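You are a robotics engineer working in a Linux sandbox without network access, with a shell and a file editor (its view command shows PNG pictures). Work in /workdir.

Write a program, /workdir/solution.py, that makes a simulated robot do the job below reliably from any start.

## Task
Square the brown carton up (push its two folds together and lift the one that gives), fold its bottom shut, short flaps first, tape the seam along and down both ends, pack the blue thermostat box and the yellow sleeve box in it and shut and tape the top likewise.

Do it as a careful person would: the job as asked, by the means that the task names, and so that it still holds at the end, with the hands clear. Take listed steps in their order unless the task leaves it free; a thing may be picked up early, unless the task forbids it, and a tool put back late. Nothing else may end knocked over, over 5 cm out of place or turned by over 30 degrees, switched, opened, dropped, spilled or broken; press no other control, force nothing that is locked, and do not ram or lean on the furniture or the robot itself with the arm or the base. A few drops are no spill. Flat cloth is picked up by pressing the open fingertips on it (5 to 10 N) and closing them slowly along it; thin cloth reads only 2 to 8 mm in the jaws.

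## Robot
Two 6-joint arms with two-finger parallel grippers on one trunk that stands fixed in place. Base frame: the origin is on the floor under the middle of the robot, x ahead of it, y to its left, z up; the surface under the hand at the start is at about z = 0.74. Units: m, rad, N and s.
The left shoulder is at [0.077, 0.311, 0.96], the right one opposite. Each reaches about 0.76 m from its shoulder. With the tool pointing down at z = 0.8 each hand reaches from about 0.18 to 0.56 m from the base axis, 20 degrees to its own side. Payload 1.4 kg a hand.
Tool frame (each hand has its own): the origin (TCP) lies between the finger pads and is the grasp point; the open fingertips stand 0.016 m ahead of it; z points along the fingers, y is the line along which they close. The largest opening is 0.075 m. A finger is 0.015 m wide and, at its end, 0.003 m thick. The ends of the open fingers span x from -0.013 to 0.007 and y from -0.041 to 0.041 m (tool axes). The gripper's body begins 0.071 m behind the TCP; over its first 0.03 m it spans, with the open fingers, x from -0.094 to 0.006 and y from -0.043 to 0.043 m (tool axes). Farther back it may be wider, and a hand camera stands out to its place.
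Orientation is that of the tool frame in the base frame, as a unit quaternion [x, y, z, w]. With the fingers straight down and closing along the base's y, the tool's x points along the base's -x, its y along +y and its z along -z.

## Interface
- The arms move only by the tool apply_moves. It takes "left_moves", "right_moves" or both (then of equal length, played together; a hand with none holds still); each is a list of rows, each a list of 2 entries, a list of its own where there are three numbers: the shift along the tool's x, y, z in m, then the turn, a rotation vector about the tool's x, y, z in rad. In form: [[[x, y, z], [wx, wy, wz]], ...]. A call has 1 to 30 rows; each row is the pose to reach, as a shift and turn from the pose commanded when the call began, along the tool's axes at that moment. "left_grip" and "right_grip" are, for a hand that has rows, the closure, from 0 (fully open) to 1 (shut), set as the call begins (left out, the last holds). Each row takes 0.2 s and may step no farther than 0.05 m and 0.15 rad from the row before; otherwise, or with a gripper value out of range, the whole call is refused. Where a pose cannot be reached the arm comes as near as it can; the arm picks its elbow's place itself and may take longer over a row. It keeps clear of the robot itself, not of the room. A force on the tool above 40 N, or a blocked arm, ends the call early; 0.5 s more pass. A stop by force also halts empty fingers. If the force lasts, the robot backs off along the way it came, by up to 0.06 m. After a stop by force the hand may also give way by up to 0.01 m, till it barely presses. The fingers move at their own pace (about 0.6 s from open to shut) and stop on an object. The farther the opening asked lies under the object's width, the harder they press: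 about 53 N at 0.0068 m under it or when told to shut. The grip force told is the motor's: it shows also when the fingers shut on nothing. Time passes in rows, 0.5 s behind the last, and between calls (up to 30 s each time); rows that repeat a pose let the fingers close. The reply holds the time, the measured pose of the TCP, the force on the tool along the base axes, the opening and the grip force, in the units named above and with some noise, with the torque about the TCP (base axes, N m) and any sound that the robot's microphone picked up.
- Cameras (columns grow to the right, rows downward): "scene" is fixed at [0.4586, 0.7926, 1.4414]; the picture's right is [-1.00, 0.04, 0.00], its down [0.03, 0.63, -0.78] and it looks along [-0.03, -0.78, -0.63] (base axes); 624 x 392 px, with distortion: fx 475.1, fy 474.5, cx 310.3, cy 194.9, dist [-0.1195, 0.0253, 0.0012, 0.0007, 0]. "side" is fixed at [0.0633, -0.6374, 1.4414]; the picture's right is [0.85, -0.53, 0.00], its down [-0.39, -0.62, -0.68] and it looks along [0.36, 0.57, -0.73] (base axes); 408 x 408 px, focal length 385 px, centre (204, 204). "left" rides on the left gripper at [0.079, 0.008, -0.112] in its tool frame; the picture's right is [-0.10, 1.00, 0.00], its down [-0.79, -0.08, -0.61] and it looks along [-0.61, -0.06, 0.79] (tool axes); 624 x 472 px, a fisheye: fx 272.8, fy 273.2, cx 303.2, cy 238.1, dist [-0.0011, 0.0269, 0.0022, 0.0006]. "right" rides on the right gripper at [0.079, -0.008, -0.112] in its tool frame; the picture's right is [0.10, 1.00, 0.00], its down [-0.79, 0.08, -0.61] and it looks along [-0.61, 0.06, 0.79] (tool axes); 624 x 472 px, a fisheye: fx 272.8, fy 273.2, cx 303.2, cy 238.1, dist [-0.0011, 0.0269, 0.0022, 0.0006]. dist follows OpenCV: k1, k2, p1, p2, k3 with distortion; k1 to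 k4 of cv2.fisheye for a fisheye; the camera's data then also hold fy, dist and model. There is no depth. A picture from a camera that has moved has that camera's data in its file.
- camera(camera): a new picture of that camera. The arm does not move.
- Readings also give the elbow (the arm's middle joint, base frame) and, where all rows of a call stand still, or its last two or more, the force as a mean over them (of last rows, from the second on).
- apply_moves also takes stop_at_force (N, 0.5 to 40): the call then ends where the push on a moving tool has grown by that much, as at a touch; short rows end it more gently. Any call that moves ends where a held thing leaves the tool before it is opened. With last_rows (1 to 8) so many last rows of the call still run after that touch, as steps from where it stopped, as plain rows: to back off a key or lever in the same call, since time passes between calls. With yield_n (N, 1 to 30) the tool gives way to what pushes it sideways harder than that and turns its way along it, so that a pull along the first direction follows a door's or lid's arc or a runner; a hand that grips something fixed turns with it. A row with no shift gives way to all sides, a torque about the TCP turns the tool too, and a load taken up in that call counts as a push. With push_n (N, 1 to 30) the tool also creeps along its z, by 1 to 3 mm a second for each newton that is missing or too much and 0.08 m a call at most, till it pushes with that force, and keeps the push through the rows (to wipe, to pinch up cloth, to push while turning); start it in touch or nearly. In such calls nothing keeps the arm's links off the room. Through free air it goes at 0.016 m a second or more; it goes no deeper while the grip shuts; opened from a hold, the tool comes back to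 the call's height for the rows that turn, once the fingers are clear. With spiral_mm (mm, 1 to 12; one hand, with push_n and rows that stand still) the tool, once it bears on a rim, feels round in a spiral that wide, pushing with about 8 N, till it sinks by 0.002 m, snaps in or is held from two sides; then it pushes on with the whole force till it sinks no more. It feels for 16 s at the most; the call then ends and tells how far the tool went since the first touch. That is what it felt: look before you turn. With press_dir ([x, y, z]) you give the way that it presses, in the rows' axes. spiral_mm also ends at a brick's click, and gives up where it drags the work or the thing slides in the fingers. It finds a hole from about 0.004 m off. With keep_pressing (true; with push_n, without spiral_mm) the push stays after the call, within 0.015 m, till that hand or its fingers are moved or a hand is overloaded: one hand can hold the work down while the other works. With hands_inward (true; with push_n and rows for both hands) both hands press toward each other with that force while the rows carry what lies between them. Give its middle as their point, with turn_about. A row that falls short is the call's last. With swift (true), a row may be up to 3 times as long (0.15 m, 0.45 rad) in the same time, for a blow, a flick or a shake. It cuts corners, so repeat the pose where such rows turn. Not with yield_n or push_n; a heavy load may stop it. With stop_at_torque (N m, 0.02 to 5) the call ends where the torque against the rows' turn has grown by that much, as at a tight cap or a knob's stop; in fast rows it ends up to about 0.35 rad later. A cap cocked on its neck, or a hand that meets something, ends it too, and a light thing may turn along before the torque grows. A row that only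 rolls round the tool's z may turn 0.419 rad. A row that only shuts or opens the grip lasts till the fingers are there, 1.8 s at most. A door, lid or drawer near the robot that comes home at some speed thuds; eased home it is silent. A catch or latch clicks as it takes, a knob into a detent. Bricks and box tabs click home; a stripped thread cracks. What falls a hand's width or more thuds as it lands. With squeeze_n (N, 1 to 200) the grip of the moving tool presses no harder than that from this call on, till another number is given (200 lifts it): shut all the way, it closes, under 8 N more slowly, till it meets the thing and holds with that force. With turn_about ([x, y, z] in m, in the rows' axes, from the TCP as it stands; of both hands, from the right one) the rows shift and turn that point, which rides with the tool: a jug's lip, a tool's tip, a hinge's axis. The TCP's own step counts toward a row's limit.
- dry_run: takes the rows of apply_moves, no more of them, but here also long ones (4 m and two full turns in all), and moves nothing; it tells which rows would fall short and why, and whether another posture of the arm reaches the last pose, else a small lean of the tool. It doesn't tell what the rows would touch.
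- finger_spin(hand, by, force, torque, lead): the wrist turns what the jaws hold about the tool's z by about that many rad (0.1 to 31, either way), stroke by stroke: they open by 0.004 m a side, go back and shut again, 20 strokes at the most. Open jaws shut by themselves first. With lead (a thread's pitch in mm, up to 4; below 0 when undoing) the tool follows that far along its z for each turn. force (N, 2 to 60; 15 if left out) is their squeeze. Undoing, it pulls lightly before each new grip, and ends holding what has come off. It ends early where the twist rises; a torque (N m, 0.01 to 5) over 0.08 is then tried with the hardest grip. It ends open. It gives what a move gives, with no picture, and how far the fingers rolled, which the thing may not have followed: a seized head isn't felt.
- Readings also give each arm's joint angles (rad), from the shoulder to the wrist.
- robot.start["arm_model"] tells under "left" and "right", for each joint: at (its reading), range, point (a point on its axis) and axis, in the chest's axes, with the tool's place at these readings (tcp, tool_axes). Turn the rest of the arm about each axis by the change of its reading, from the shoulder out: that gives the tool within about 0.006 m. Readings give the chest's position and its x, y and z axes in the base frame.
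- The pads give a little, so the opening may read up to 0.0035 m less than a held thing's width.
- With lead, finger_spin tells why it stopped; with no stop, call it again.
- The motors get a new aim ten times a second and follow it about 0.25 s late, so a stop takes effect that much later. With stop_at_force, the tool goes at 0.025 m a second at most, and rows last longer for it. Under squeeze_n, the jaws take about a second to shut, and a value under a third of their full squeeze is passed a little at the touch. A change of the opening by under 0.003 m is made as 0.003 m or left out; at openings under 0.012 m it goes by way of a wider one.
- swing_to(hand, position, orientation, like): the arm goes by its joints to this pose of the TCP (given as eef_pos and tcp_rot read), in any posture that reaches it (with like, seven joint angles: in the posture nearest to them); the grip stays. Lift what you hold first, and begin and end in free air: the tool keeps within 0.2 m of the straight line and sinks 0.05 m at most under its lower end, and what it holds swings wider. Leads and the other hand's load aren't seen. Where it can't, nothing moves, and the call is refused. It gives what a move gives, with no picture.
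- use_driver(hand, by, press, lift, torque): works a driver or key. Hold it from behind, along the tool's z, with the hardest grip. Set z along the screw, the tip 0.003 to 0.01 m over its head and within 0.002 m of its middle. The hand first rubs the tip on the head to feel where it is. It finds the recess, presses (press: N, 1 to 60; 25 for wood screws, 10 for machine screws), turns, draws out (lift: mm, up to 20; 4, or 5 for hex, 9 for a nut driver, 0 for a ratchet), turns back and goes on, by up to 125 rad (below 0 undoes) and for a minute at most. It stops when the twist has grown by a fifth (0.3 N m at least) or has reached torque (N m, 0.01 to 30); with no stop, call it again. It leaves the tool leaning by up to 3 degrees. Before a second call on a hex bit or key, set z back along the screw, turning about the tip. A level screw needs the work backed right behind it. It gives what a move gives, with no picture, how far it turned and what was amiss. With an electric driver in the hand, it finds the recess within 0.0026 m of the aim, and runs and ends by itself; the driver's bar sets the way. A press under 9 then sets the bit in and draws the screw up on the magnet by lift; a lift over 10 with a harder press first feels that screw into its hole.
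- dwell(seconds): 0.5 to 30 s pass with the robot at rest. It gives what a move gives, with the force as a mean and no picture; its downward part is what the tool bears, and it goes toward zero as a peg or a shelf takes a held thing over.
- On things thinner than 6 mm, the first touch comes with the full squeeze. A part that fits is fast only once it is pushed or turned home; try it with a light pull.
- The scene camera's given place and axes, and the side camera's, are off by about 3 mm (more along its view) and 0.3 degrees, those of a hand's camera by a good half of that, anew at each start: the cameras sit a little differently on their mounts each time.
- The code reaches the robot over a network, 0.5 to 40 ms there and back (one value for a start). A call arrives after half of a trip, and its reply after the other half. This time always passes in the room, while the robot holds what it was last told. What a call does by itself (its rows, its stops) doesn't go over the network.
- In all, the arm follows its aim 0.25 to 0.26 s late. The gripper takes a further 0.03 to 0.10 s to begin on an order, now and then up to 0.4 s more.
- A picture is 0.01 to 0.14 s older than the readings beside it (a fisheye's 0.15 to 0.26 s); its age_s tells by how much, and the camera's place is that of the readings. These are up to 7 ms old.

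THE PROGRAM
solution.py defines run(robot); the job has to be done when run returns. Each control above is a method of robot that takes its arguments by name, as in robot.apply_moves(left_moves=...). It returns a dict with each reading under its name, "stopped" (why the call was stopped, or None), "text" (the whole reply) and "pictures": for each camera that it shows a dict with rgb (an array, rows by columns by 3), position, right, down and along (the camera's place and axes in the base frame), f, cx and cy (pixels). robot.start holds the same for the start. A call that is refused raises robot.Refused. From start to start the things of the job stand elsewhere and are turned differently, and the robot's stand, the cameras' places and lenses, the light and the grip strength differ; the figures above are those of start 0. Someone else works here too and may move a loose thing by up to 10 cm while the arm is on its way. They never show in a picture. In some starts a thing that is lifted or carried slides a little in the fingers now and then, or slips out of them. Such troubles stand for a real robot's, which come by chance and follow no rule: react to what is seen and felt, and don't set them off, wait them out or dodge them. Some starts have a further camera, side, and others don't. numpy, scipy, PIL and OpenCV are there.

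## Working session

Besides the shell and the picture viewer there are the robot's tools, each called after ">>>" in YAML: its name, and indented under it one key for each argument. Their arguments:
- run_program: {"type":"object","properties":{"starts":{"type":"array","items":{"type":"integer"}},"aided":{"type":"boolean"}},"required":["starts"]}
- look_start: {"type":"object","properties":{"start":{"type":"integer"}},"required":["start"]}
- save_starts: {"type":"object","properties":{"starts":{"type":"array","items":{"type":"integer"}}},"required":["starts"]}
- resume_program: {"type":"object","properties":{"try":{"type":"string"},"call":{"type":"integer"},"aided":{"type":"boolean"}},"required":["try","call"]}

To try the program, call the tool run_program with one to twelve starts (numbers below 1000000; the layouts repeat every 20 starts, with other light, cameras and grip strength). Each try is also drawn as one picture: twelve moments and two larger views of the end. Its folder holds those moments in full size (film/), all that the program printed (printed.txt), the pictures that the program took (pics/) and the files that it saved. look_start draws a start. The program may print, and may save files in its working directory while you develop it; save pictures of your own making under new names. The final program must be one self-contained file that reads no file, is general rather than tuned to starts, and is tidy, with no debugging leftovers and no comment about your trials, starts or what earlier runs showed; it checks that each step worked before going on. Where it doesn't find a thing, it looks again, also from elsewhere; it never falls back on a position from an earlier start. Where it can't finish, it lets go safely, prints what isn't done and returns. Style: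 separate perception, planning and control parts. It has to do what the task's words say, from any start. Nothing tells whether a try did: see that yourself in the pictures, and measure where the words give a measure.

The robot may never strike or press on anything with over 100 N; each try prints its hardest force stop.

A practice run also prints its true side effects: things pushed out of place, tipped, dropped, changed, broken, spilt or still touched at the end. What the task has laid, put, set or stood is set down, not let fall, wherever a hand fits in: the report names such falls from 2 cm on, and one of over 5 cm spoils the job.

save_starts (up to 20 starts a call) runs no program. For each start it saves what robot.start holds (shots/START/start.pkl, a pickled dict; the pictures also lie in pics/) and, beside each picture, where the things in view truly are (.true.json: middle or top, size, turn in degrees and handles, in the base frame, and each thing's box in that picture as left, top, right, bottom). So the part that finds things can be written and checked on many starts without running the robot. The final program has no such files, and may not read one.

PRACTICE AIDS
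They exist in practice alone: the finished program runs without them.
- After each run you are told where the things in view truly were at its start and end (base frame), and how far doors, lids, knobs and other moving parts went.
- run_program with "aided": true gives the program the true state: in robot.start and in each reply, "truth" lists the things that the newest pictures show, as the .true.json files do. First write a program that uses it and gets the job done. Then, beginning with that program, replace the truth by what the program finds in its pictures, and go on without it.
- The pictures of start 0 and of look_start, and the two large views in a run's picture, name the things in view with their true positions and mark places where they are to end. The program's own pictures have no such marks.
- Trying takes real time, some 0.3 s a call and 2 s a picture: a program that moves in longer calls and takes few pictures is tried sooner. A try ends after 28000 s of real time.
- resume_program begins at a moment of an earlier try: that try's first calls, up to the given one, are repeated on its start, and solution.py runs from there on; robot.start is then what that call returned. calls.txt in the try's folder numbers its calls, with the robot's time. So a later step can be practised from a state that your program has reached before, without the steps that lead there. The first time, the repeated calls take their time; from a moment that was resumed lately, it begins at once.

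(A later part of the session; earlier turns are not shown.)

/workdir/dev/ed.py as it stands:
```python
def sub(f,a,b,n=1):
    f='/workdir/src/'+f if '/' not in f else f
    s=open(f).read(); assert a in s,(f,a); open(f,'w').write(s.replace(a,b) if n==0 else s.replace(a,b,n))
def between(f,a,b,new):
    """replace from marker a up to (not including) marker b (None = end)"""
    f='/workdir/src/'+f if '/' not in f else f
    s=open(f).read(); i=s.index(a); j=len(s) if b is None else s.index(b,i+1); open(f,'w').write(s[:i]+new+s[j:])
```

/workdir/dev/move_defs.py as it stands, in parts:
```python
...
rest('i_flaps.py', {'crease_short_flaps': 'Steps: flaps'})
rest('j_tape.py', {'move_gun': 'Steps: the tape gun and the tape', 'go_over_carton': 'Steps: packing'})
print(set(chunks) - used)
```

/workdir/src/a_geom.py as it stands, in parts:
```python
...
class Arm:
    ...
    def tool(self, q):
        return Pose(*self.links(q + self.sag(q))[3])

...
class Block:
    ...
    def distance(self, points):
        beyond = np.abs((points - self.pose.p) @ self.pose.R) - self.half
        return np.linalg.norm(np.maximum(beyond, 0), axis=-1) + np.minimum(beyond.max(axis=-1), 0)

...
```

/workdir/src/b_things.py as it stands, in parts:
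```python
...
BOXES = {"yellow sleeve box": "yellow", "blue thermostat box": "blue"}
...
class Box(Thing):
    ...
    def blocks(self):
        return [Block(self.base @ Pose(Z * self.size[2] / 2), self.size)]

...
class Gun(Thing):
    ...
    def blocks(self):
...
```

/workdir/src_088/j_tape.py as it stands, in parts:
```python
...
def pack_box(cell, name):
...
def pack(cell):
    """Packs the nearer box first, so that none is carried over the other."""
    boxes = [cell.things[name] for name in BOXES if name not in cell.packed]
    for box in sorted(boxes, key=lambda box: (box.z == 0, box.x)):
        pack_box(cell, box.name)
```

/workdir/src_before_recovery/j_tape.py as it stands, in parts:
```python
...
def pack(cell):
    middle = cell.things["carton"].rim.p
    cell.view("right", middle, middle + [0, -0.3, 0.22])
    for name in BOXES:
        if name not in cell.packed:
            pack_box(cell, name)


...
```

View /workdir/v/b.png

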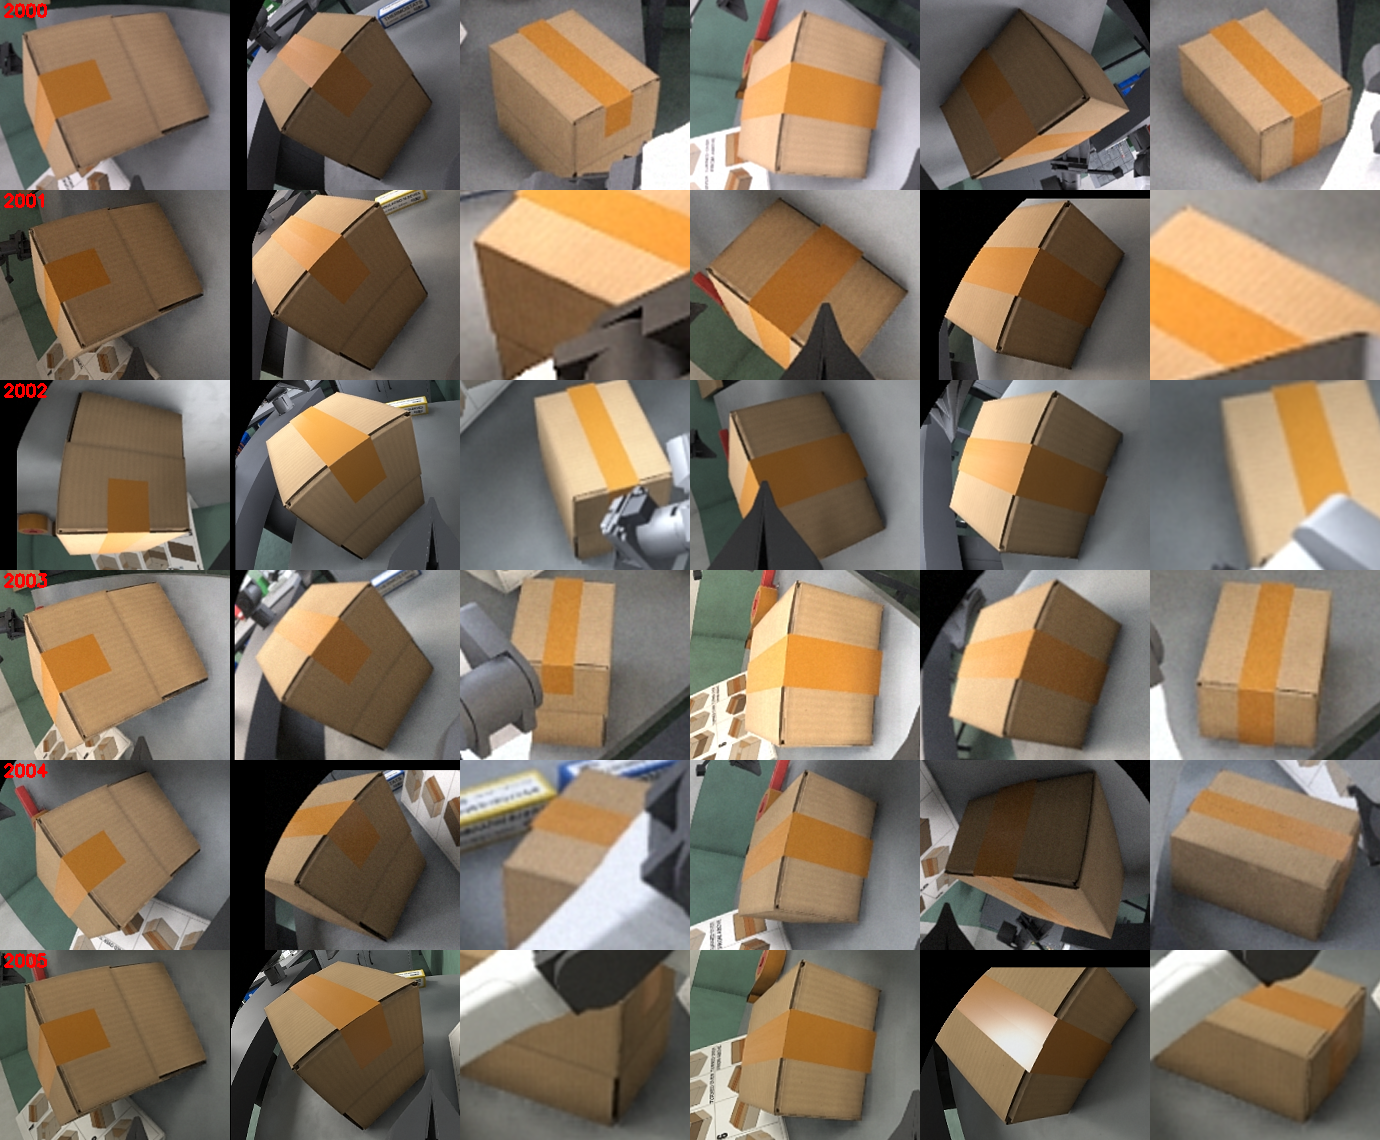

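View /workdir/v/a.png

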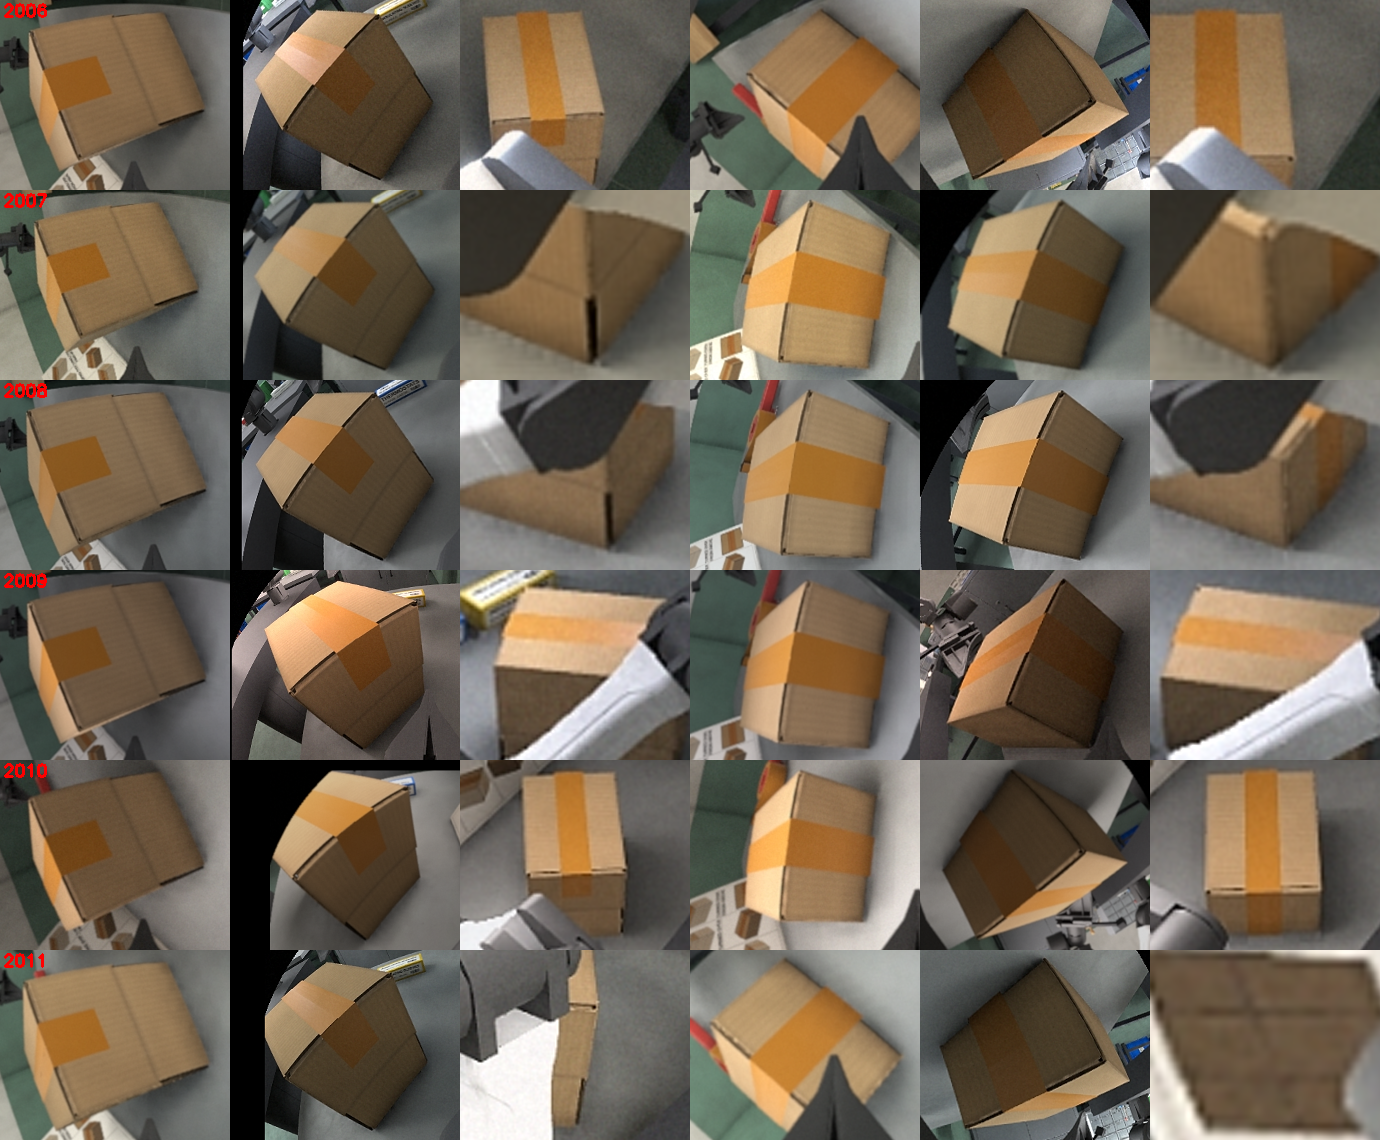

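```bash
cd /workdir && ls runs/093_start2000/pics/*.png | sed 's/.*\///; s/.png//' | awk -F_ '$1>259 && $1<345' | tr '\n' ' '; cat > dev/ins <<'E'
#!/usr/bin/env python3
# ins RUNDIR... -> v/a.png : the left hand's looks into the carton after each box was set down
import sys, glob, os, json, cv2, numpy as np
ims = []
for d in sys.argv[1:]:
    P = sorted((int(os.path.basename(f).split('_')[0]), os.path.basename(f).split('_')[1][:-4], f) for f in glob.glob(d + '/pics/*.png'))
    hits = [c for a, b, c in zip(P, P[1:], P[2:]) if (a[1], b[1], c[1]) == ('right', 'left', 'left') and b[0] == a[0] + 1 and a[0] > 200]
    print(d, [h[0] for h in hits])
    for h in ([None, None] + hits)[-2:]:
        im = cv2.resize(cv2.imread(h[2])[90:400, 110:500], (260, 207), interpolation=cv2.INTER_AREA) if h else np.zeros((207, 260, 3), np.uint8)
        cv2.putText(im, d.split('start')[-1], (3, 16), 0, .55, (0, 0, 255), 2); ims.append(im)
ims += [ims[0] * 0] * (-len(ims) % 6)
cv2.imwrite('/workdir/v/a.png', np.vstack([np.hstack(ims[i:i + 6]) for i in range(0, len(ims), 6)]))
E
chmod +x dev/ins; dev/ins runs/093*
```

```text
261_right 262_scene 263_side 267_scene 268_left 269_right 275_scene 276_left 277_right 280_scene 281_left 282_right 287_scene 288_left 289_right 292_scene 293_left 298_scene 299_left 300_right 301_left 305_left 308_scene 309_left 314_scene 315_left 316_right 317_left 321_left 324_scene 325_left 326_right 329_scene 330_left 331_right 334_scene 335_left 336_right 340_scene 341_left runs/093_start2000 [305, 321]
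runs/093_start2001 [312, 328]
runs/093_start2002 [309, 325]
runs/093_start2003 [307, 323]
runs/093_start2004 [334, 350]
runs/093_start2005 [295, 311]
runs/093_start2006 [308, 324]
runs/093_start2007 [337, 353]
runs/093_start2008 [322, 338]
runs/093_start2009 [306, 322]
runs/093_start2010 [321, 337]
runs/093_start2011 [307, 323]
```

View /workdir/v/a.png

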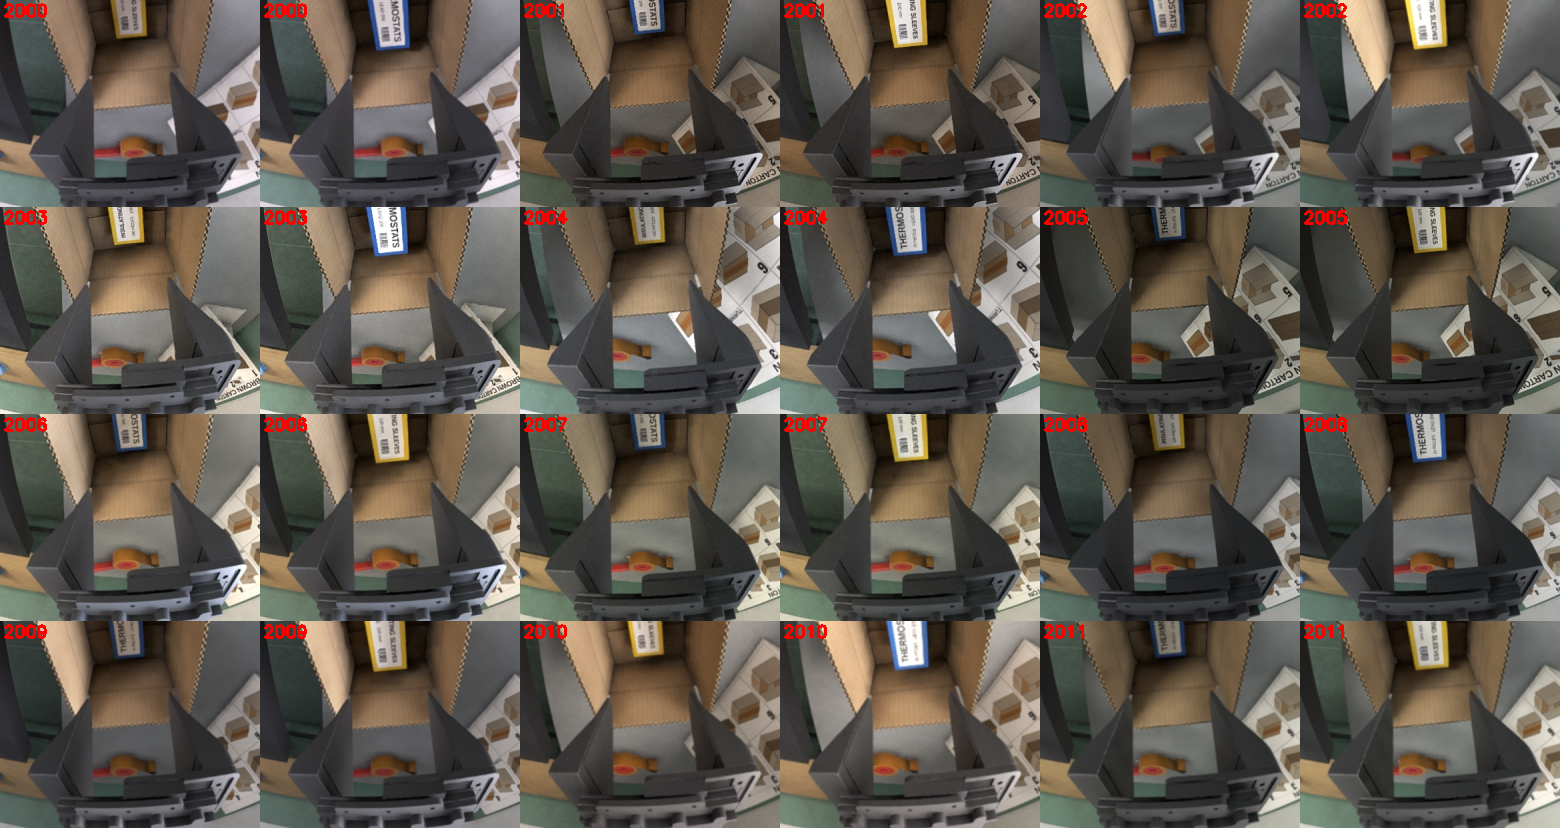

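```bash
cd /workdir; cat src/d_plan.py; cat dev/mock3.py
```

```text
# ---------------------------------------------------------------------------------------------
# Planning
# ---------------------------------------------------------------------------------------------

WANTED_GAP = 0.025
MAST_ZONE = MAST.grown(0.018)
HAND_SPHERES = len(hand_spheres(0))


class Room:
    """What one arm has to keep clear of: the table, the robot, blocks and the other arm, which is
    given as its room and its joint angles."""

    def __init__(self, arm, tool_spheres, blocks, other=None):
        self.arm, self.tool_spheres, self.blocks, self.other = arm, tool_spheres, blocks, other

    def true_and_reckoned(self, q):
        """The arm's spheres as it truly stands with its load, and as the robot reckons them."""
        return (self.arm.spheres(q, self.tool_spheres),
                IDEAL[self.arm.hand].spheres(q, self.tool_spheres[:HAND_SPHERES]))

    def gap(self, q, table=TABLE):
        """The least distance to anything, for arrays of joint angles."""
        true, reckoned = own = self.true_and_reckoned(q)
        gaps = [(true[0][..., 2] - true[1]).min(axis=-1) - table]
        for (centres, radii), blocks in zip(own, (self.blocks + [SHELF], [SHELF, MAST_ZONE])):
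            gaps += [(block.distance(centres) - radii).min(axis=-1) for block in blocks]
        centres, radii = reckoned[0][..., -HAND_SPHERES:, :], reckoned[1][-HAND_SPHERES:]
        gaps += [(block.distance(centres) - radii).min(axis=-1) for block in SHOULDERS]
        if self.other:
            gaps.append(gap_between(own, self.other[0].true_and_reckoned(self.other[1])))
        return np.min(gaps, axis=0)

    def gap_to(self, q, other, other_q):
        return gap_between(self.true_and_reckoned(q), other.true_and_reckoned(other_q))


def gap_between(one_arm, other_arm):
    gaps = []
    for (a, a_radii), (b, b_radii) in zip(one_arm, other_arm):
        squares = ((a ** 2).sum(axis=-1)[..., None] + (b ** 2).sum(axis=-1)[..., None, :]
                   - 2 * a @ np.swapaxes(b, -1, -2))
        apart = np.sqrt(np.maximum(squares, 0)) - a_radii[:, None] - b_radii
        gaps.append(apart.min(axis=(-1, -2)))
    return np.minimum(*gaps)


def ease(rooms, ways):
    """How easily the arms take their poses, stage by stage: the least of all gaps (the fingers may
    touch the table) and of the joints' margins, counted as gaps."""
    q = {hand: np.array([rooms[hand].arm.joints(pose) for pose in ways[hand]]) for hand in ways}
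    margin = min(rooms[hand].arm.margin(q[hand]).min() for hand in ways)
    worst = min(np.interp(margin, (-1, -0.12, 0.05, 1), (-0.03, 0, 0.005, 0.1)),
                *[rooms[hand].gap(q[hand], TABLE - 0.025).min() for hand in ways])
    if len(ways) == 2:
        worst = min(worst, rooms["left"].gap_to(q["left"], rooms["right"], q["right"]).min())
    return worst


def choose(options, rate, what, enough=0.02, least=-0.007):
    """The first option that rates high enough, or else the best. The arms' spheres are a little
    larger than the arms, so a slight overlap will do at a pinch."""
    best, best_rating = None, least
    for option in options:
        rating = rate(option)
        if rating > best_rating:
            best, best_rating = option, rating
        if rating >= enough:
            break
    if best is None:
        raise Trouble(f"the arms have no room to {what}")
    log("choose", what, best if isinstance(best, tuple) and np.isscalar(best[0]) else "", round(best_rating, 3)) #dev
    return best


def sample_routes(knots, count):
    """Evenly spread joint angles (routes, count, 6) along routes (routes, knots, 6)."""
    legs = np.abs(np.diff(knots, axis=1)).max(axis=-1) + 1e-6
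    marks = np.cumsum(legs, axis=1) - legs
    along = np.linspace(0, 1, count)[None] * legs.sum(axis=1)[:, None]
    shares = np.clip((along[:, :, None] - marks[:, None]) / legs[:, None], 0, 1)
    return knots[:, :1] + shares @ np.diff(knots, axis=1)


Route = namedtuple("Route", "lack length knots")


class RouteSearch:
    """A random search for joint-space knots from a start to a goal."""

    def __init__(self, room, start, goal):
        self.room, self.rng = room, np.random.default_rng(0)
        self.ends = [(q, room.gap(q) - 0.003) for q in (start, goal)]
        self.best = self.direct = self._rated(np.array([start, goal]))

    def _lacks(self, knots, count):
        """By how much each route falls short of the gap that it should keep."""
        q, needed = sample_routes(knots, count), WANTED_GAP
        for end, gap in self.ends:
            needed = np.minimum(needed, gap + 0.03 * np.abs(q - end).max(axis=-1))
        return (needed - self.room.gap(q)).max(axis=1, initial=0)

    def _lengths(self, knots):
        """How far the joints turn and, above all, how far the hand and its load travel."""
        tcp, tool = self.room.arm.links(sample_routes(knots, 12))[3]
        places = tcp + tool @ self.room.tool_spheres[:, :3].mean(axis=0)
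        return sum(np.linalg.norm(np.diff(way, axis=1), axis=-1).sum(axis=1)
                   for way in (knots, 10 * places))

    def _rated(self, knots):
        return Route(self._lacks(knots[None], 80)[0], self._lengths(knots[None])[0], knots)

    def improve(self, vias, spread):
        """Tries routes with so many knots on the way, scattered round the best one."""
        middle = self.best.knots
        if len(middle) != vias + 2:
            middle = sample_routes(middle[None], vias + 2)[0]
        scatter = self.rng.normal(size=(300, vias + 2, 6)) * [0.7, 0.7, 0.7, 1, 1, 1]
        knots = np.clip(middle + spread * scatter, JOINT_LOW + 0.15, JOINT_HIGH - 0.15)
        knots[:, [0, -1]] = self.direct.knots
        knots = knots[np.argsort(self._lengths(knots))[:160]]
        knots = knots[np.argsort(self._lacks(knots, 14), kind="stable")[:20]]
        for route in map(self._rated, knots):
            self.best = min(self.best, route, key=lambda r: (r.lack, r.length))
            if route.lack == 0:
                break


def find_route(room, start, goal):
    """Knots that keep clear, on as short a way as is found."""
    routes = RouteSearch(room, start, goal)
    for vias, spread in ((1, 0.15), (2, 0.12), (3, 0.1), (1, 0.45), (2, 0.3), (3, 0.08), (2, 0.55),
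                         (3, 0.4), (3, 0.7), (3, 0.15)):
        if routes.best.lack > 0:
            routes.improve(vias, spread)
    if routes.best.lack > 0.012:
        raise Trouble(f"there is no clear way for the {room.arm.hand} arm")
    for spread in (0.25, 0.2, 0.15, 0.1, 0.1):
        if routes.best.length > 1.25 * routes.direct.length:
            routes.improve(len(routes.best.knots) - 2, spread)
    return routes.best.knots


def viewpoints(room, mount, target, near=0.2, far=0.42, steepness=35, aside=0.4):
    """Clear postures in which the hand's camera has the target in view, above its fingers.
    Returns their joint angles and the camera's places."""
    low, high = [-1.2, -0.6, 0.7, -1.2, 0.35, -1.85], [1.3, 1.5, 2.4, 1.35, 2.8, 1.85]
    q = np.random.default_rng(0).uniform(low, high, (70000, 6))
    tcp, tool = room.arm.links(q)[3]
    places = tcp + tool @ mount.p
    distance = np.linalg.norm(target - places, axis=1)
    sight = np.einsum("nij,ni->nj", tool @ mount.R, unit(target - places))
    good = ((distance > near) & (distance < far) & (sight[:, 2] > 0)
            & (places[:, 2] - target[2] > distance * sin(steepness))
            & (np.abs(sight[:, 0]) < aside) & (np.abs(sight[:, 1] + 0.3) < 0.17))
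    q, places = q[good], places[good]
    clear = (room.gap(q) > 0.045) & np.isinf(cast(target, places - target, [SHELF]))
    if not clear.any():
        raise Trouble(f"the {room.arm.hand} hand finds no place to look from")
    return q[clear], places[clear]


def spread_out(postures, start, count):
    """Some postures that differ much from each other, each followed by the nearest."""
    chosen = [postures[np.argmin(np.linalg.norm(postures - start, axis=1))]]
    while len(chosen) < count:
        apart = np.linalg.norm(postures[:, None] - chosen, axis=-1).min(axis=1)
        chosen.append(postures[np.argmax(apart)])
    tour = [start]
    while chosen:
        tour.append(chosen.pop(np.argmin(np.linalg.norm(chosen - tour[-1], axis=1))))
    return tour[1:]
"""offline check of planning: perfect arms, perfect sight.  mock3.py STARTS"""
import sys,pickle,numpy as np,os,json,time
from scipy.spatial.transform import Rotation as Rot
L=json.load(open('/workdir/dev/layouts.json')); src=open('/workdir/solution.py').read()
def one(a):
    d=f'/tmp/mock/{a}'; os.system(f'rm -rf {d}'); os.makedirs(d); os.chdir(d)
    ns={}; exec(compile(src,'/workdir/solution.py','exec'),ns); ns['RESUME']=None; Pose=ns['Pose']; lay=L[str(a)]; cellbox=[]; low={}
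    class M:
        class Refused(Exception): pass
        def __init__(s):
            s.start=pickle.load(open(f'/workdir/shots/{int(a)%20}/start.pkl','rb')); s.cur={k:v for k,v in s.start.items() if k!='pictures'}; s.cur.update(text='heard: rip snap',stopped=None)
        def apply_moves(s,**k):
            Q={}
            for h in('left','right'):
                Q[h]=np.delete(s.cur[h+'_joint angles'],2)[None]
                if h+'_moves' in k:
                    P=Pose(s.cur[h+'_eef_pos'],Rot.from_quat(s.cur[h+'_tcp_rot']).as_matrix()); W=[P@Pose(d,Rot.from_rotvec(w).as_matrix()) for d,w in k[h+'_moves']]
                    for u,v in zip([P]+W,W):
                        dd,aa=u.apart(v); assert dd<.05 and aa<8.59,('row',dd,aa)
                    Q[h]=np.array([ns['IDEAL'][h].joints(x) for x in W]); q=Q[h][-1]; P=W[-1]; m=ns['joint_margin'](Q[h]).min(); low['margin']=min(low.get('margin',(9,)),(round(m,2),ns['_D']['k']))
                    s.cur[h+'_eef_pos']=list(P.p); s.cur[h+'_tcp_rot']=Rot.from_matrix(P.R).as_quat().tolist(); s.cur[h+'_joint angles']=[q[0],q[1],0,*q[2:]]
                    if h+'_grip' in k:
                        w=.075*(1-k[h+'_grip'])
                        if w<.01 and cellbox:
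                            c=cellbox[0]
                            if c.held[h]: w=s.cur[h+'_gripper_width']
                            elif s.cur[h+'_gripper_width']>.02:
                                for n,t in c.things.items():
                                    if min(b.distance(c.body.arms[h].tool(q).p) for b in t.solids())<.004: w=max(w,.054 if 'box' in n else .022 if 'gun' in n else .003)
                        s.cur[h+'_gripper_width']=w
                    s.cur['clock']+=.2*len(W)*(h=='left' or 'left_moves' not in k)
            if cellbox:
                c=cellbox[0]; S={}
                for h in Q:
                    r=c.room(h,[n for n in c.things if n!='leaflet'],alone=True); r.blocks=c.things['leaflet'].solids() if 'leaflet' in c.things else []
                    low['fixed']=min(low.get('fixed',(9,)),(round(r.gap(Q[h],0).min(),3),ns['_D']['k'],h)); S[h]=r.arm.spheres(Q[h],r.tool_spheres)
                (A,ra),(B,rb)=S.values(); low['arms']=min(low.get('arms',(9,)),(round((np.linalg.norm(A[:,:,None]-B[:,None],axis=-1)-ra[:,None]-rb).min(),3),ns['_D']['k']))
            s.cur['clock']+=.5; return dict(s.cur)
        def camera(s,camera): return dict(pictures={camera:{}})
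        def dwell(s,seconds): return dict(s.cur)
    def put(cell,n,t): x,y,yaw=lay[n]; cell.things[n]=t.but(x=x,y=y,yaw=yaw)
    def survey(cell): cellbox.append(cell); put(cell,'carton',ns['FLAT']); put(cell,'leaflet',ns['Leaflet']())
    def calibrate(cell):
        if os.environ.get('ERR'):
          rng=np.random.default_rng([int(os.environ['ERR']),int(a)])
          for h in ('right','left'): cell.body.arms[h]=ns['Arm'](h,ns['ARM_DOUBTS']*np.clip(rng.normal(size=15),-2,2)); ns['log']('cal',h,cell.body.arms[h].offsets*57.3)
        if os.environ.get('CAL'):
          for h in ('right','left'):
            cell.rest(ns['OTHER'][h]); P,_=ns['viewpoints'](cell.room(h),cell.eyes.mounts[h],cell.things['carton'].pose.p,far=.45 if h=='left' else .36,steepness=32); ns['log']('views',len(P))
            for q in ns['spread_out'](P,cell.body.q[h],5): cell.travel(h,q)
    def find_things(cell):
        if os.environ.get('CAL'):
            cell.rest('right'); cell.go_to_view("left", [0.46, 0.05, .74], [0.33, 0.15, 1.1], near=0.33, far=0.45); cell.go_to_view("right", [0.44, -0.6, .74], [0.33, -0.55, 1.05], near=0.3, far=0.42)
        put(cell,'tape gun',ns['Gun']()); cell.unknown=[]
        for n,c in ns['BOXES'].items(): put(cell,n,ns['Box'](name=n,colour=c))
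    ns['STEPS'][:3]=[survey,calibrate,find_things]; C=ns['Cell']
    ns['ATTEMPTS']=1; C.look=lambda s,name,*a,**k: s.things[name]; C.measure=lambda s,t,*a,**k: t[0]; C.seek=C.measure; ns['Eyes'].take=lambda s,*n:[]
    ns['feel_and_look']=lambda cell,h,*a,**k: cell.held[h]
    if os.path.exists('/workdir/dev/mock_extra.py'): exec(open('/workdir/dev/mock_extra.py').read(),ns)
    t=time.time(); ns['run'](M()); print('start',a,ns['_D']['k'],'calls',round(ns['_D']['clock']),'s robot',round(time.time()-t),'s cpu',low,flush=True)
if __name__=='__main__':
    import multiprocessing as mp
    A=sys.argv[1:] if sys.argv[1]!='all' else range(20)
    with mp.Pool(2,maxtasksperchild=1) as p: p.map(one,A,1)
```

```bash
cd /workdir && python3 - <<'E'
exec(open('dev/ed.py').read())
sub('j_tape.py','''    """Packs the nearer box first, so that none is carried over the other."""
    boxes = [cell.things[name] for name in BOXES if name not in cell.packed]
    for box in sorted(boxes, key=lambda box: (box.z == 0, box.x)):
        pack_box(cell, box.name)
''','''    for name in BOXES:
        if name not in cell.packed:
            pack_box(cell, name)
''')
s=open('dev/mock3.py').read()
s=s.replace("""            s.cur['clock']+=.5; return dict(s.cur)""","""                H=c.held['left']
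                if H and 'box' in H.name and c.things['carton'].upright:
                    for n,t in c.things.items():
                        if 'box' in n:
                            for q in Q['left']:
                                m=(c.body.arms['left'].tool(q)@H.base).p*[1,1,0]+[0,0,.76]; low['over']=min(low.get('over',(9,)),(round(float(t.blocks()[0].distance(m)),3),ns['_D']['k'],round(t.x,2)))
            s.cur['clock']+=.5; return dict(s.cur)""")
open('dev/mock3.py','w').write(s)
E
grep -n "^BOXES" src/*.py; nproc; dev/build.sh -; OMP_NUM_THREADS=1 ERR=1 python3 dev/mock3.py all 2>&1 | tail -22; cat src/b_things.py
```

```text
src/b_things.py:59:BOXES = {"yellow sleeve box": "yellow", "blue thermostat box": "blue"}
2
start 0 199 calls 594 s robot 25 s cpu {'margin': (0.03, 113), 'fixed': (0.014, 115, 'left'), 'arms': (-0.001, 83), 'over': (0.062, 130, 0.49)}
start 1 219 calls 646 s robot 28 s cpu {'margin': (0.03, 218), 'fixed': (0.014, 124, 'left'), 'arms': (0.014, 201), 'over': (0.092, 138, 0.33)}
start 3 214 calls 627 s robot 24 s cpu {'margin': (0.07, 162), 'fixed': (0.011, 158, 'left'), 'arms': (0.012, 195), 'over': (0.052, 137, 0.49)}
start 2 206 calls 616 s robot 30 s cpu {'margin': (0.02, 93), 'fixed': (0.01, 159, 'left'), 'arms': (0.015, 194), 'over': (0.051, 138, 0.33)}
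start 4 215 calls 621 s robot 27 s cpu {'margin': (0.02, 53), 'fixed': (-0.001, 173, 'left'), 'arms': (0.014, 110), 'over': (0.053, 138, 0.49)}
start 5 198 calls 604 s robot 27 s cpu {'margin': (0.09, 155), 'fixed': (0.015, 115, 'left'), 'arms': (0.013, 83), 'over': (0.064, 130, 0.33)}
start 6 216 calls 628 s robot 28 s cpu {'margin': (0.05, 163), 'fixed': (0.014, 123, 'left'), 'arms': (0.01, 197), 'over': (0.092, 137, 0.33)}
start 7 226 calls 660 s robot 26 s cpu {'margin': (0.01, 95), 'fixed': (0.015, 133, 'left'), 'arms': (0.013, 120), 'over': (0.047, 148, 0.33)}
start 8 226 calls 659 s robot 26 s cpu {'margin': (0.05, 10), 'fixed': (0.013, 168, 'left'), 'arms': (0.005, 189), 'over': (0.058, 148, 0.49)}
start 9 213 calls 635 s robot 27 s cpu {'margin': (0.09, 162), 'fixed': (0.012, 122, 'left'), 'arms': (0.014, 109), 'over': (0.064, 137, 0.33)}
start 10 215 calls 621 s robot 24 s cpu {'margin': (0.03, 122), 'fixed': (0.014, 124, 'left'), 'arms': (0.015, 192), 'over': (0.042, 139, 0.49)}
start 11 216 calls 636 s robot 28 s cpu {'margin': (0.05, 14), 'fixed': (0.014, 159, 'left'), 'arms': (0.015, 198), 'over': (0.055, 138, 0.33)}
start 13 199 calls 599 s robot 25 s cpu {'margin': (0.11, 156), 'fixed': (0.014, 116, 'left'), 'arms': (0.015, 189), 'over': (0.071, 131, 0.49)}
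start 12 215 calls 644 s robot 41 s cpu {'margin': (0.04, 10), 'fixed': (0.01, 185, 'right'), 'arms': (0.014, 194), 'over': (0.078, 137, 0.33)}
start 14 216 calls 636 s robot 26 s cpu {'margin': (0.02, 137), 'fixed': (0.013, 158, 'left'), 'arms': (0.014, 195), 'over': (0.064, 137, 0.49)}
start 15 219 calls 647 s robot 27 s cpu {'margin': (0.06, 218), 'fixed': (0.012, 125, 'left'), 'arms': (0.015, 201), 'over': (0.055, 141, 0.49)}
start 16 214 calls 631 s robot 23 s cpu {'margin': (0.09, 163), 'fixed': (0.015, 123, 'left'), 'arms': (0.015, 191), 'over': (0.065, 138, 0.33)}
start 17 226 calls 671 s robot 24 s cpu {'margin': (0.07, 93), 'fixed': (0.015, 134, 'left'), 'arms': (0.014, 207), 'over': (0.092, 148, 0.33)}
start 18 201 calls 602 s robot 23 s cpu {'margin': (0.05, 200), 'fixed': (0.011, 152, 'left'), 'arms': (0.008, 103), 'over': (0.055, 131, 0.49)}
start 19 214 calls 623 s robot 24 s cpu {'margin': (0.03, 162), 'fixed': (0.016, 122, 'left'), 'arms': (0.013, 196), 'over': (0.056, 137, 0.33)}


# ---------------------------------------------------------------------------------------------
# The things of the job, as sets of blocks with a few named measures
# ---------------------------------------------------------------------------------------------

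class Thing:
    """Something on the table or, with the tool's pose as its origin, in a hand.

    Its measures are attributes; but() gives a changed copy. blocks() are the parts that have its
    colour, solids() all that an arm could run into. 'doubts' tells which measures may have changed
    since it was last seen, and by about how much; 'play' tells the same while it is in a hand.
    """

    origin = Pose(Z * TABLE)
    x = y = z = yaw = pitch = roll = 0.0
    doubts = {"x": 0.02, "y": 0.02, "yaw": 8}

    def __init__(self, **measures):
        self.__dict__.update(measures)

    def but(self, **measures):
        return type(self)(**{**self.__dict__, **measures})

    @property
    def base(self):
        turn = rz(self.yaw) @ ry(self.pitch) @ rx(self.roll)
        return self.origin @ Pose([self.x, self.y, self.z], turn)

    def at(self, pose):
        """A copy with its base at this pose."""
        local = self.origin.inv() @ pose
        angles = Rotation.from_matrix(local.R).as_euler("ZYX", degrees=True)
        return self.but(**dict(zip(("x", "y", "z", "yaw", "pitch", "roll"), [*local.p, *angles])))

    def moved_from(self, other):
        """How far it lies from another estimate; a degree counts as 2 mm."""
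        distance, angle = self.base.apart(other.base)
        return distance + 0.002 * angle

    def fallen(self):
        """The ways in which it may lie after a fall."""
        return [self]

    def solids(self):
        return self.blocks()

    def probes(self):
        """Points in its base frame, and whether they show its colour (1) or not (-1)."""
        blocks = self.blocks()
        areas = np.array([np.sort(block.half)[1:].prod() for block in blocks])
        rng = np.random.default_rng(0)
        points = [block.pose @ (block.half * 0.95 * np.sin(rng.uniform(-1.6, 1.6, (count, 3))))
                  for block, count in zip(blocks, np.ceil(70 * areas / areas.sum()).astype(int))]
        points = self.base.inv() @ np.vstack(points)
        return points, np.ones(len(points))


BOXES = {"yellow sleeve box": "yellow", "blue thermostat box": "blue"}
BOX_SIZE = np.array([0.135, 0.054, 0.04])


class Box(Thing):
    """One of the boxes to pack, with x along it. After a fall it may lie propped on something."""

    on_side = tumbled = False
    squeeze, weight, centre = 24, 2.0, Z * BOX_SIZE[2] / 2
    play = {"x": 0.012, "y": 0.002, "z": 0.008, "yaw": 2, "pitch": 10}

    @property
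    def size(self):
        return BOX_SIZE[[0, 2, 1]] if self.on_side else BOX_SIZE

    @property
    def thickness(self):
        return self.size[1]

    def fallen(self):
        return [self.but(on_side=on_side, tumbled=True) for on_side in (False, True)]

    def blocks(self):
        return [Block(self.base @ Pose(Z * self.size[2] / 2), self.size)]

    def solids(self):
        above = Block(self.base @ Pose(Z * self.size[2] * 1.5), self.size)
        return self.blocks() + [above] * self.tumbled

    def grasps(self, tilts=(0, -15, 15, -30, 30, -45, -55), shifts=(0, -0.025, 0.025)):
        """The tool's poses across it, the plainest first."""
        styles = sorted(product((0, 180), tilts, shifts),
                        key=lambda style: abs(style[1]) + 1300 * abs(style[2]))
        return [Pose(R=rz(turn)) @ Pose([shift, 0, self.size[2] - 0.011], ry(tilt) @ DOWN)
                for turn, tilt, shift in styles]

    def tipping_edges(self):
        """The y of the edges over which it can be laid flat."""
        return self.thickness / 2, -self.thickness / 2


HANDLE, HANDLE_SIZE = np.array([-0.0888, -0.017, 0.029]), np.array([0.13, 0.0215, 0.032])
ROLL = np.array([0.0353, 0.0093, 0.029])
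ROLLER = np.array([0.1415, -0.05, 0.029])
HUB_RADIUS = 0.0365


class Gun(Thing):
    """The tape gun, with x from the handle to the nose. It is known by its red. It lies on its side
    plate unless a fall has left it 'rolled' onto an edge or onto its other side."""

    name, colour, rolled = "tape gun", "red", 0
    squeeze, weight, centre = 200, 5.0, np.array([0.018, 0, 0.029])
    play = {"x": 0.008, "y": 0.002, "z": 0.005, "yaw": 2, "pitch": 8, "roll": 2}
    HEIGHTS_AND_PITCHES = {0: (0.029, 0), 180: (0.027, -5), 90: (0.046, -7), -90: (0.05, -21)}

    @property
    def on_side(self):
        return abs(self.rolled) == 90

    @property
    def thickness(self):
        return HANDLE_SIZE[2 if self.on_side else 1]

    @property
    def pose(self):
        height, pitch = self.HEIGHTS_AND_PITCHES[self.rolled]
        return self.base @ Pose(Z * height, ry(pitch) @ rx(self.rolled)) @ Pose(-Z * ROLL[2])

    def fallen(self):
        return [self.but(rolled=rolled) for rolled in self.HEIGHTS_AND_PITCHES]

    def blocks(self):
        pose, across = self.pose, 2 * HUB_RADIUS * 0.987
        hub = [Block(pose @ Pose(ROLL + Z * 0.023, rz(turn)), [across, across * 0.199, 0.001])
               for turn in np.arange(0, 180, 22.5)]
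        if self.rolled == 180:
            hub = [Block(pose @ Pose(ROLL + [0, 0.012 + width / 2, -0.023]), [length, width, 0.001])
                   for length, width in ((0.064, 0.008), (0.05, 0.016), (0.028, 0.023))]
        return hub + [Block(pose @ Pose(HANDLE), HANDLE_SIZE - 0.004 * (1 - axis))
                      for axis in (X, Y, Z)]

    def solids(self):
        pose = self.pose
        roll = [Block(pose @ Pose(ROLL, rz(turn)), [0.107, 0.044, 0.058])
                for turn in (0, 45, 90, 135)]
        return roll + [Block(pose @ Pose([0.113, -0.037, 0.029]), [0.081, 0.05, 0.058]),
                       Block(pose @ Pose(HANDLE), HANDLE_SIZE)]

    def grasp(self, dip, camera=-1, along=-0.064, depth=0.003):
        """The tool's pose across the handle, with its camera toward the nose (1) or away (-1)."""
        handle = self.base.inv() @ self.pose @ Pose([along, *HANDLE[1:]], rx(-self.rolled))
        return handle @ Pose(-Z * depth, frame(heading(0, dip), camera * X))

    def grasps(self):
        return ([self.grasp(dip, camera) for dip in (76, 62, 90) for camera in (-1, 1)]
                + [self.grasp(52), self.grasp(42), self.grasp(105, 1, -0.07)]
                + [self.grasp(120, 1, -0.08), self.grasp(132, 1, -0.095)])

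    def tipping_edges(self):
        return [np.sign(self.rolled) * ROLL[2]]


class Leaflet(Thing):
    """The instruction board, leaning back from its foot. It is known by its brown drawings."""

    name, colour = "leaflet", "card"
    DRAWINGS = ((0.152, 0.195, 0.07, 0.05), (0.05, 0.195, 0.08, 0.03), (-0.15, 0.242, 0.06, 0.025),
                (0.057, 0.087, 0.06, 0.02), (-0.043, 0.075, 0.075, 0.05),
                (-0.145, 0.067, 0.085, 0.062))
    BLANKS = [(0, y, z) for y in np.linspace(-0.19, 0.19, 9) for z in (0.015, 0.14, 0.285)]

    @property
    def board(self):
        return self.base @ Pose(R=ry(28))

    def blocks(self):
        return [Block(self.board @ Pose([0, y, z]), [0.001, width, height])
                for y, z, width, height in self.DRAWINGS]

    def solids(self):
        return [Block(self.board @ Pose([0.01, 0, 0.152]), [0.024, 0.42, 0.304]),
                Block(self.base @ Pose([0.135, 0, 0.07]), [0.12, 0.42, 0.14])]

    def probes(self):
        points, signs = super().probes()
        blanks = self.base.inv() @ self.board @ self.BLANKS
        return np.vstack([points, blanks]), np.concatenate([signs, -np.ones(len(blanks))])


LENGTH, WIDTH, HEIGHT, FLAP, CARD = 0.21, 0.15, 0.101, 0.075, 0.0036
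FLAPS = ("near", "left", "far", "right")


class Carton(Thing):
    """The tube of four walls with its flaps.

    Its own frame has x across, y along the seam and z along the tube, toward the four flaps that
    are being worked on. These are named as seen from the robot and bent inward by so many degrees;
    'under' is the bend of the four at the other end. 'wall' is 90 when it is square. It lies with
    its z toward the robot, or stands.
    """

    lying, wall, under, sway = False, 90.0, 0.0, 0.0
    near = left = far = right = 0.0
    name, colour = "carton", "card"

    @property
    def upright(self):
        return self.under > 45 and not self.lying

    @property
    def shut(self):
        return min(self.near, self.far) > 80

    @property
    def doubts(self):
        loose = {name: 8 for name in FLAPS if getattr(self, name) < 90}
        doubts = dict(Thing.doubts) if self.lying else {**Thing.doubts, **loose}
        if self.under < 45 and not self.lying:
            doubts["sway"] = 3
        if self.under < 45 and self.wall > 5 and loose:
            doubts["wall"] = 11
        return doubts

    @property
    def pose(self):
        if self.lying:
            return self.base @ Pose(Z * (CARD + WIDTH * sin(self.wall) / 2), ry(-90))
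        below = FLAP if self.under < 45 else CARD / 2
        return self.base @ Pose(Z * below, ry(self.sway)) @ Pose(Z * HEIGHT / 2)

    @property
    def rim(self):
        """The frame at the middle of the long flaps' hinges."""
        return self.pose @ Pose(Z * HEIGHT / 2)

    def walls(self):
        """For each wall its length and its frame: x outward, y along it."""
        h, s = WIDTH * sin(self.wall) / 2, WIDTH * cos(self.wall) / 2
        walls = {"near": (LENGTH, (-h, s), 180), "far": (LENGTH, (h, -s), 0),
                 "left": (WIDTH, (0, LENGTH / 2), self.wall),
                 "right": (WIDTH, (0, -LENGTH / 2), self.wall + 180)}
        pose = self.pose
        return {name: (length, pose @ Pose([*at, 0], rz(turn)) @ Pose(X * CARD / 2))
                for name, (length, at, turn) in walls.items()}

    def hinge(self, name):
        """The frame on a flap's hinge: x outward, z along the unbent flap."""
        length, wall = self.walls()[name]
        return wall @ Pose(Z * (HEIGHT / 2 - CARD * (length == WIDTH)))

    def flap(self, name, bend):
        """The same frame, turned with the flap."""
        return self.hinge(name) @ Pose(R=ry(-bend))

    def sheared(self, wall, fixed):
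        """A copy with another wall angle, in which the named wall has stayed in its place."""
        other = self.but(wall=wall)
        shift = self.walls()[fixed][1].p - other.walls()[fixed][1].p
        return other.but(x=self.x + shift[0], y=self.y + shift[1])

    def sprung(self):
        """A copy in which folded flaps have sprung back."""
        return self.but(**{name: min(getattr(self, name), 48.0) for name in FLAPS})

    def blocks(self):
        blocks = []
        for name, (length, wall) in self.walls().items():
            half = HEIGHT / 2 - CARD * (length == WIDTH)
            blocks.append(Block(wall, [CARD, length, 2 * half]))
            for end, bend in ((np.eye(3), getattr(self, name)), (rx(180), self.under)):
                hinge = wall @ Pose(end[:, 2] * half, end @ ry(-bend))
                reach = FLAP + CARD / 2 * (bend >= 90)
                blocks.append(Block(hinge @ Pose(Z * reach / 2), [CARD, length - 0.005, reach]))
        return blocks

    def hull(self):
        """One block round it."""
        pose = self.pose
        corners = pose.inv() @ np.vstack([block.corners() for block in self.blocks()])
        low, high = corners.min(axis=0), corners.max(axis=0)
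        return Block(pose @ Pose((low + high) / 2), high - low)


FLAT = Carton(lying=True, wall=2.0)
```

```bash
cd /workdir && python3 - <<'E'
exec(open('dev/ed.py').read())
sub('b_things.py','''BOXES = {"yellow sleeve box": "yellow", "blue thermostat box": "blue"}''','''BOXES = {"blue thermostat box": "blue", "yellow sleeve box": "yellow"}''')
E
dev/build.sh -; OMP_NUM_THREADS=1 ERR=2 python3 dev/mock3.py 12 13 14 15 2>&1 | tail -4; df -h /workdir | tail -1; cat dev/sm
```

```text
start 13 199 calls 599 s robot 26 s cpu {'margin': (0.07, 10), 'fixed': (0.012, 116, 'left'), 'arms': (0.012, 189), 'over': (0.057, 131, 0.33)}
start 12 216 calls 636 s robot 43 s cpu {'margin': (0.02, 168), 'fixed': (0.008, 185, 'right'), 'arms': (0.017, 189), 'over': (0.052, 138, 0.49)}
start 14 215 calls 634 s robot 24 s cpu {'margin': (0.01, 84), 'fixed': (0.011, 17, 'left'), 'arms': (0.013, 109), 'over': (0.051, 137, 0.49)}
start 15 218 calls 640 s robot 25 s cpu {'margin': (0.05, 217), 'fixed': (0.015, 124, 'left'), 'arms': (0.014, 198), 'over': (0.069, 139, 0.33)}
/dev/vda        252G   11G   71G  13% /
#!/bin/bash
# sm RUNNUMBER [regex] : retries and stops of all its starts, with their step
for d in /workdir/runs/$1_start*; do echo "${d##*_}:"; awk -v re="${2:-!!|stopped|out of reach|thud}" '/^== step /{s=$3} /^ \[[0-9]+\]/{c=$1} $0 ~ re {print " s" s, c, $0}' $d/log.txt | sed -E 's/ +/ /g; s/; the commanded.*//' | cut -c1-${W:-130} | head -${N:-12}; done
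```

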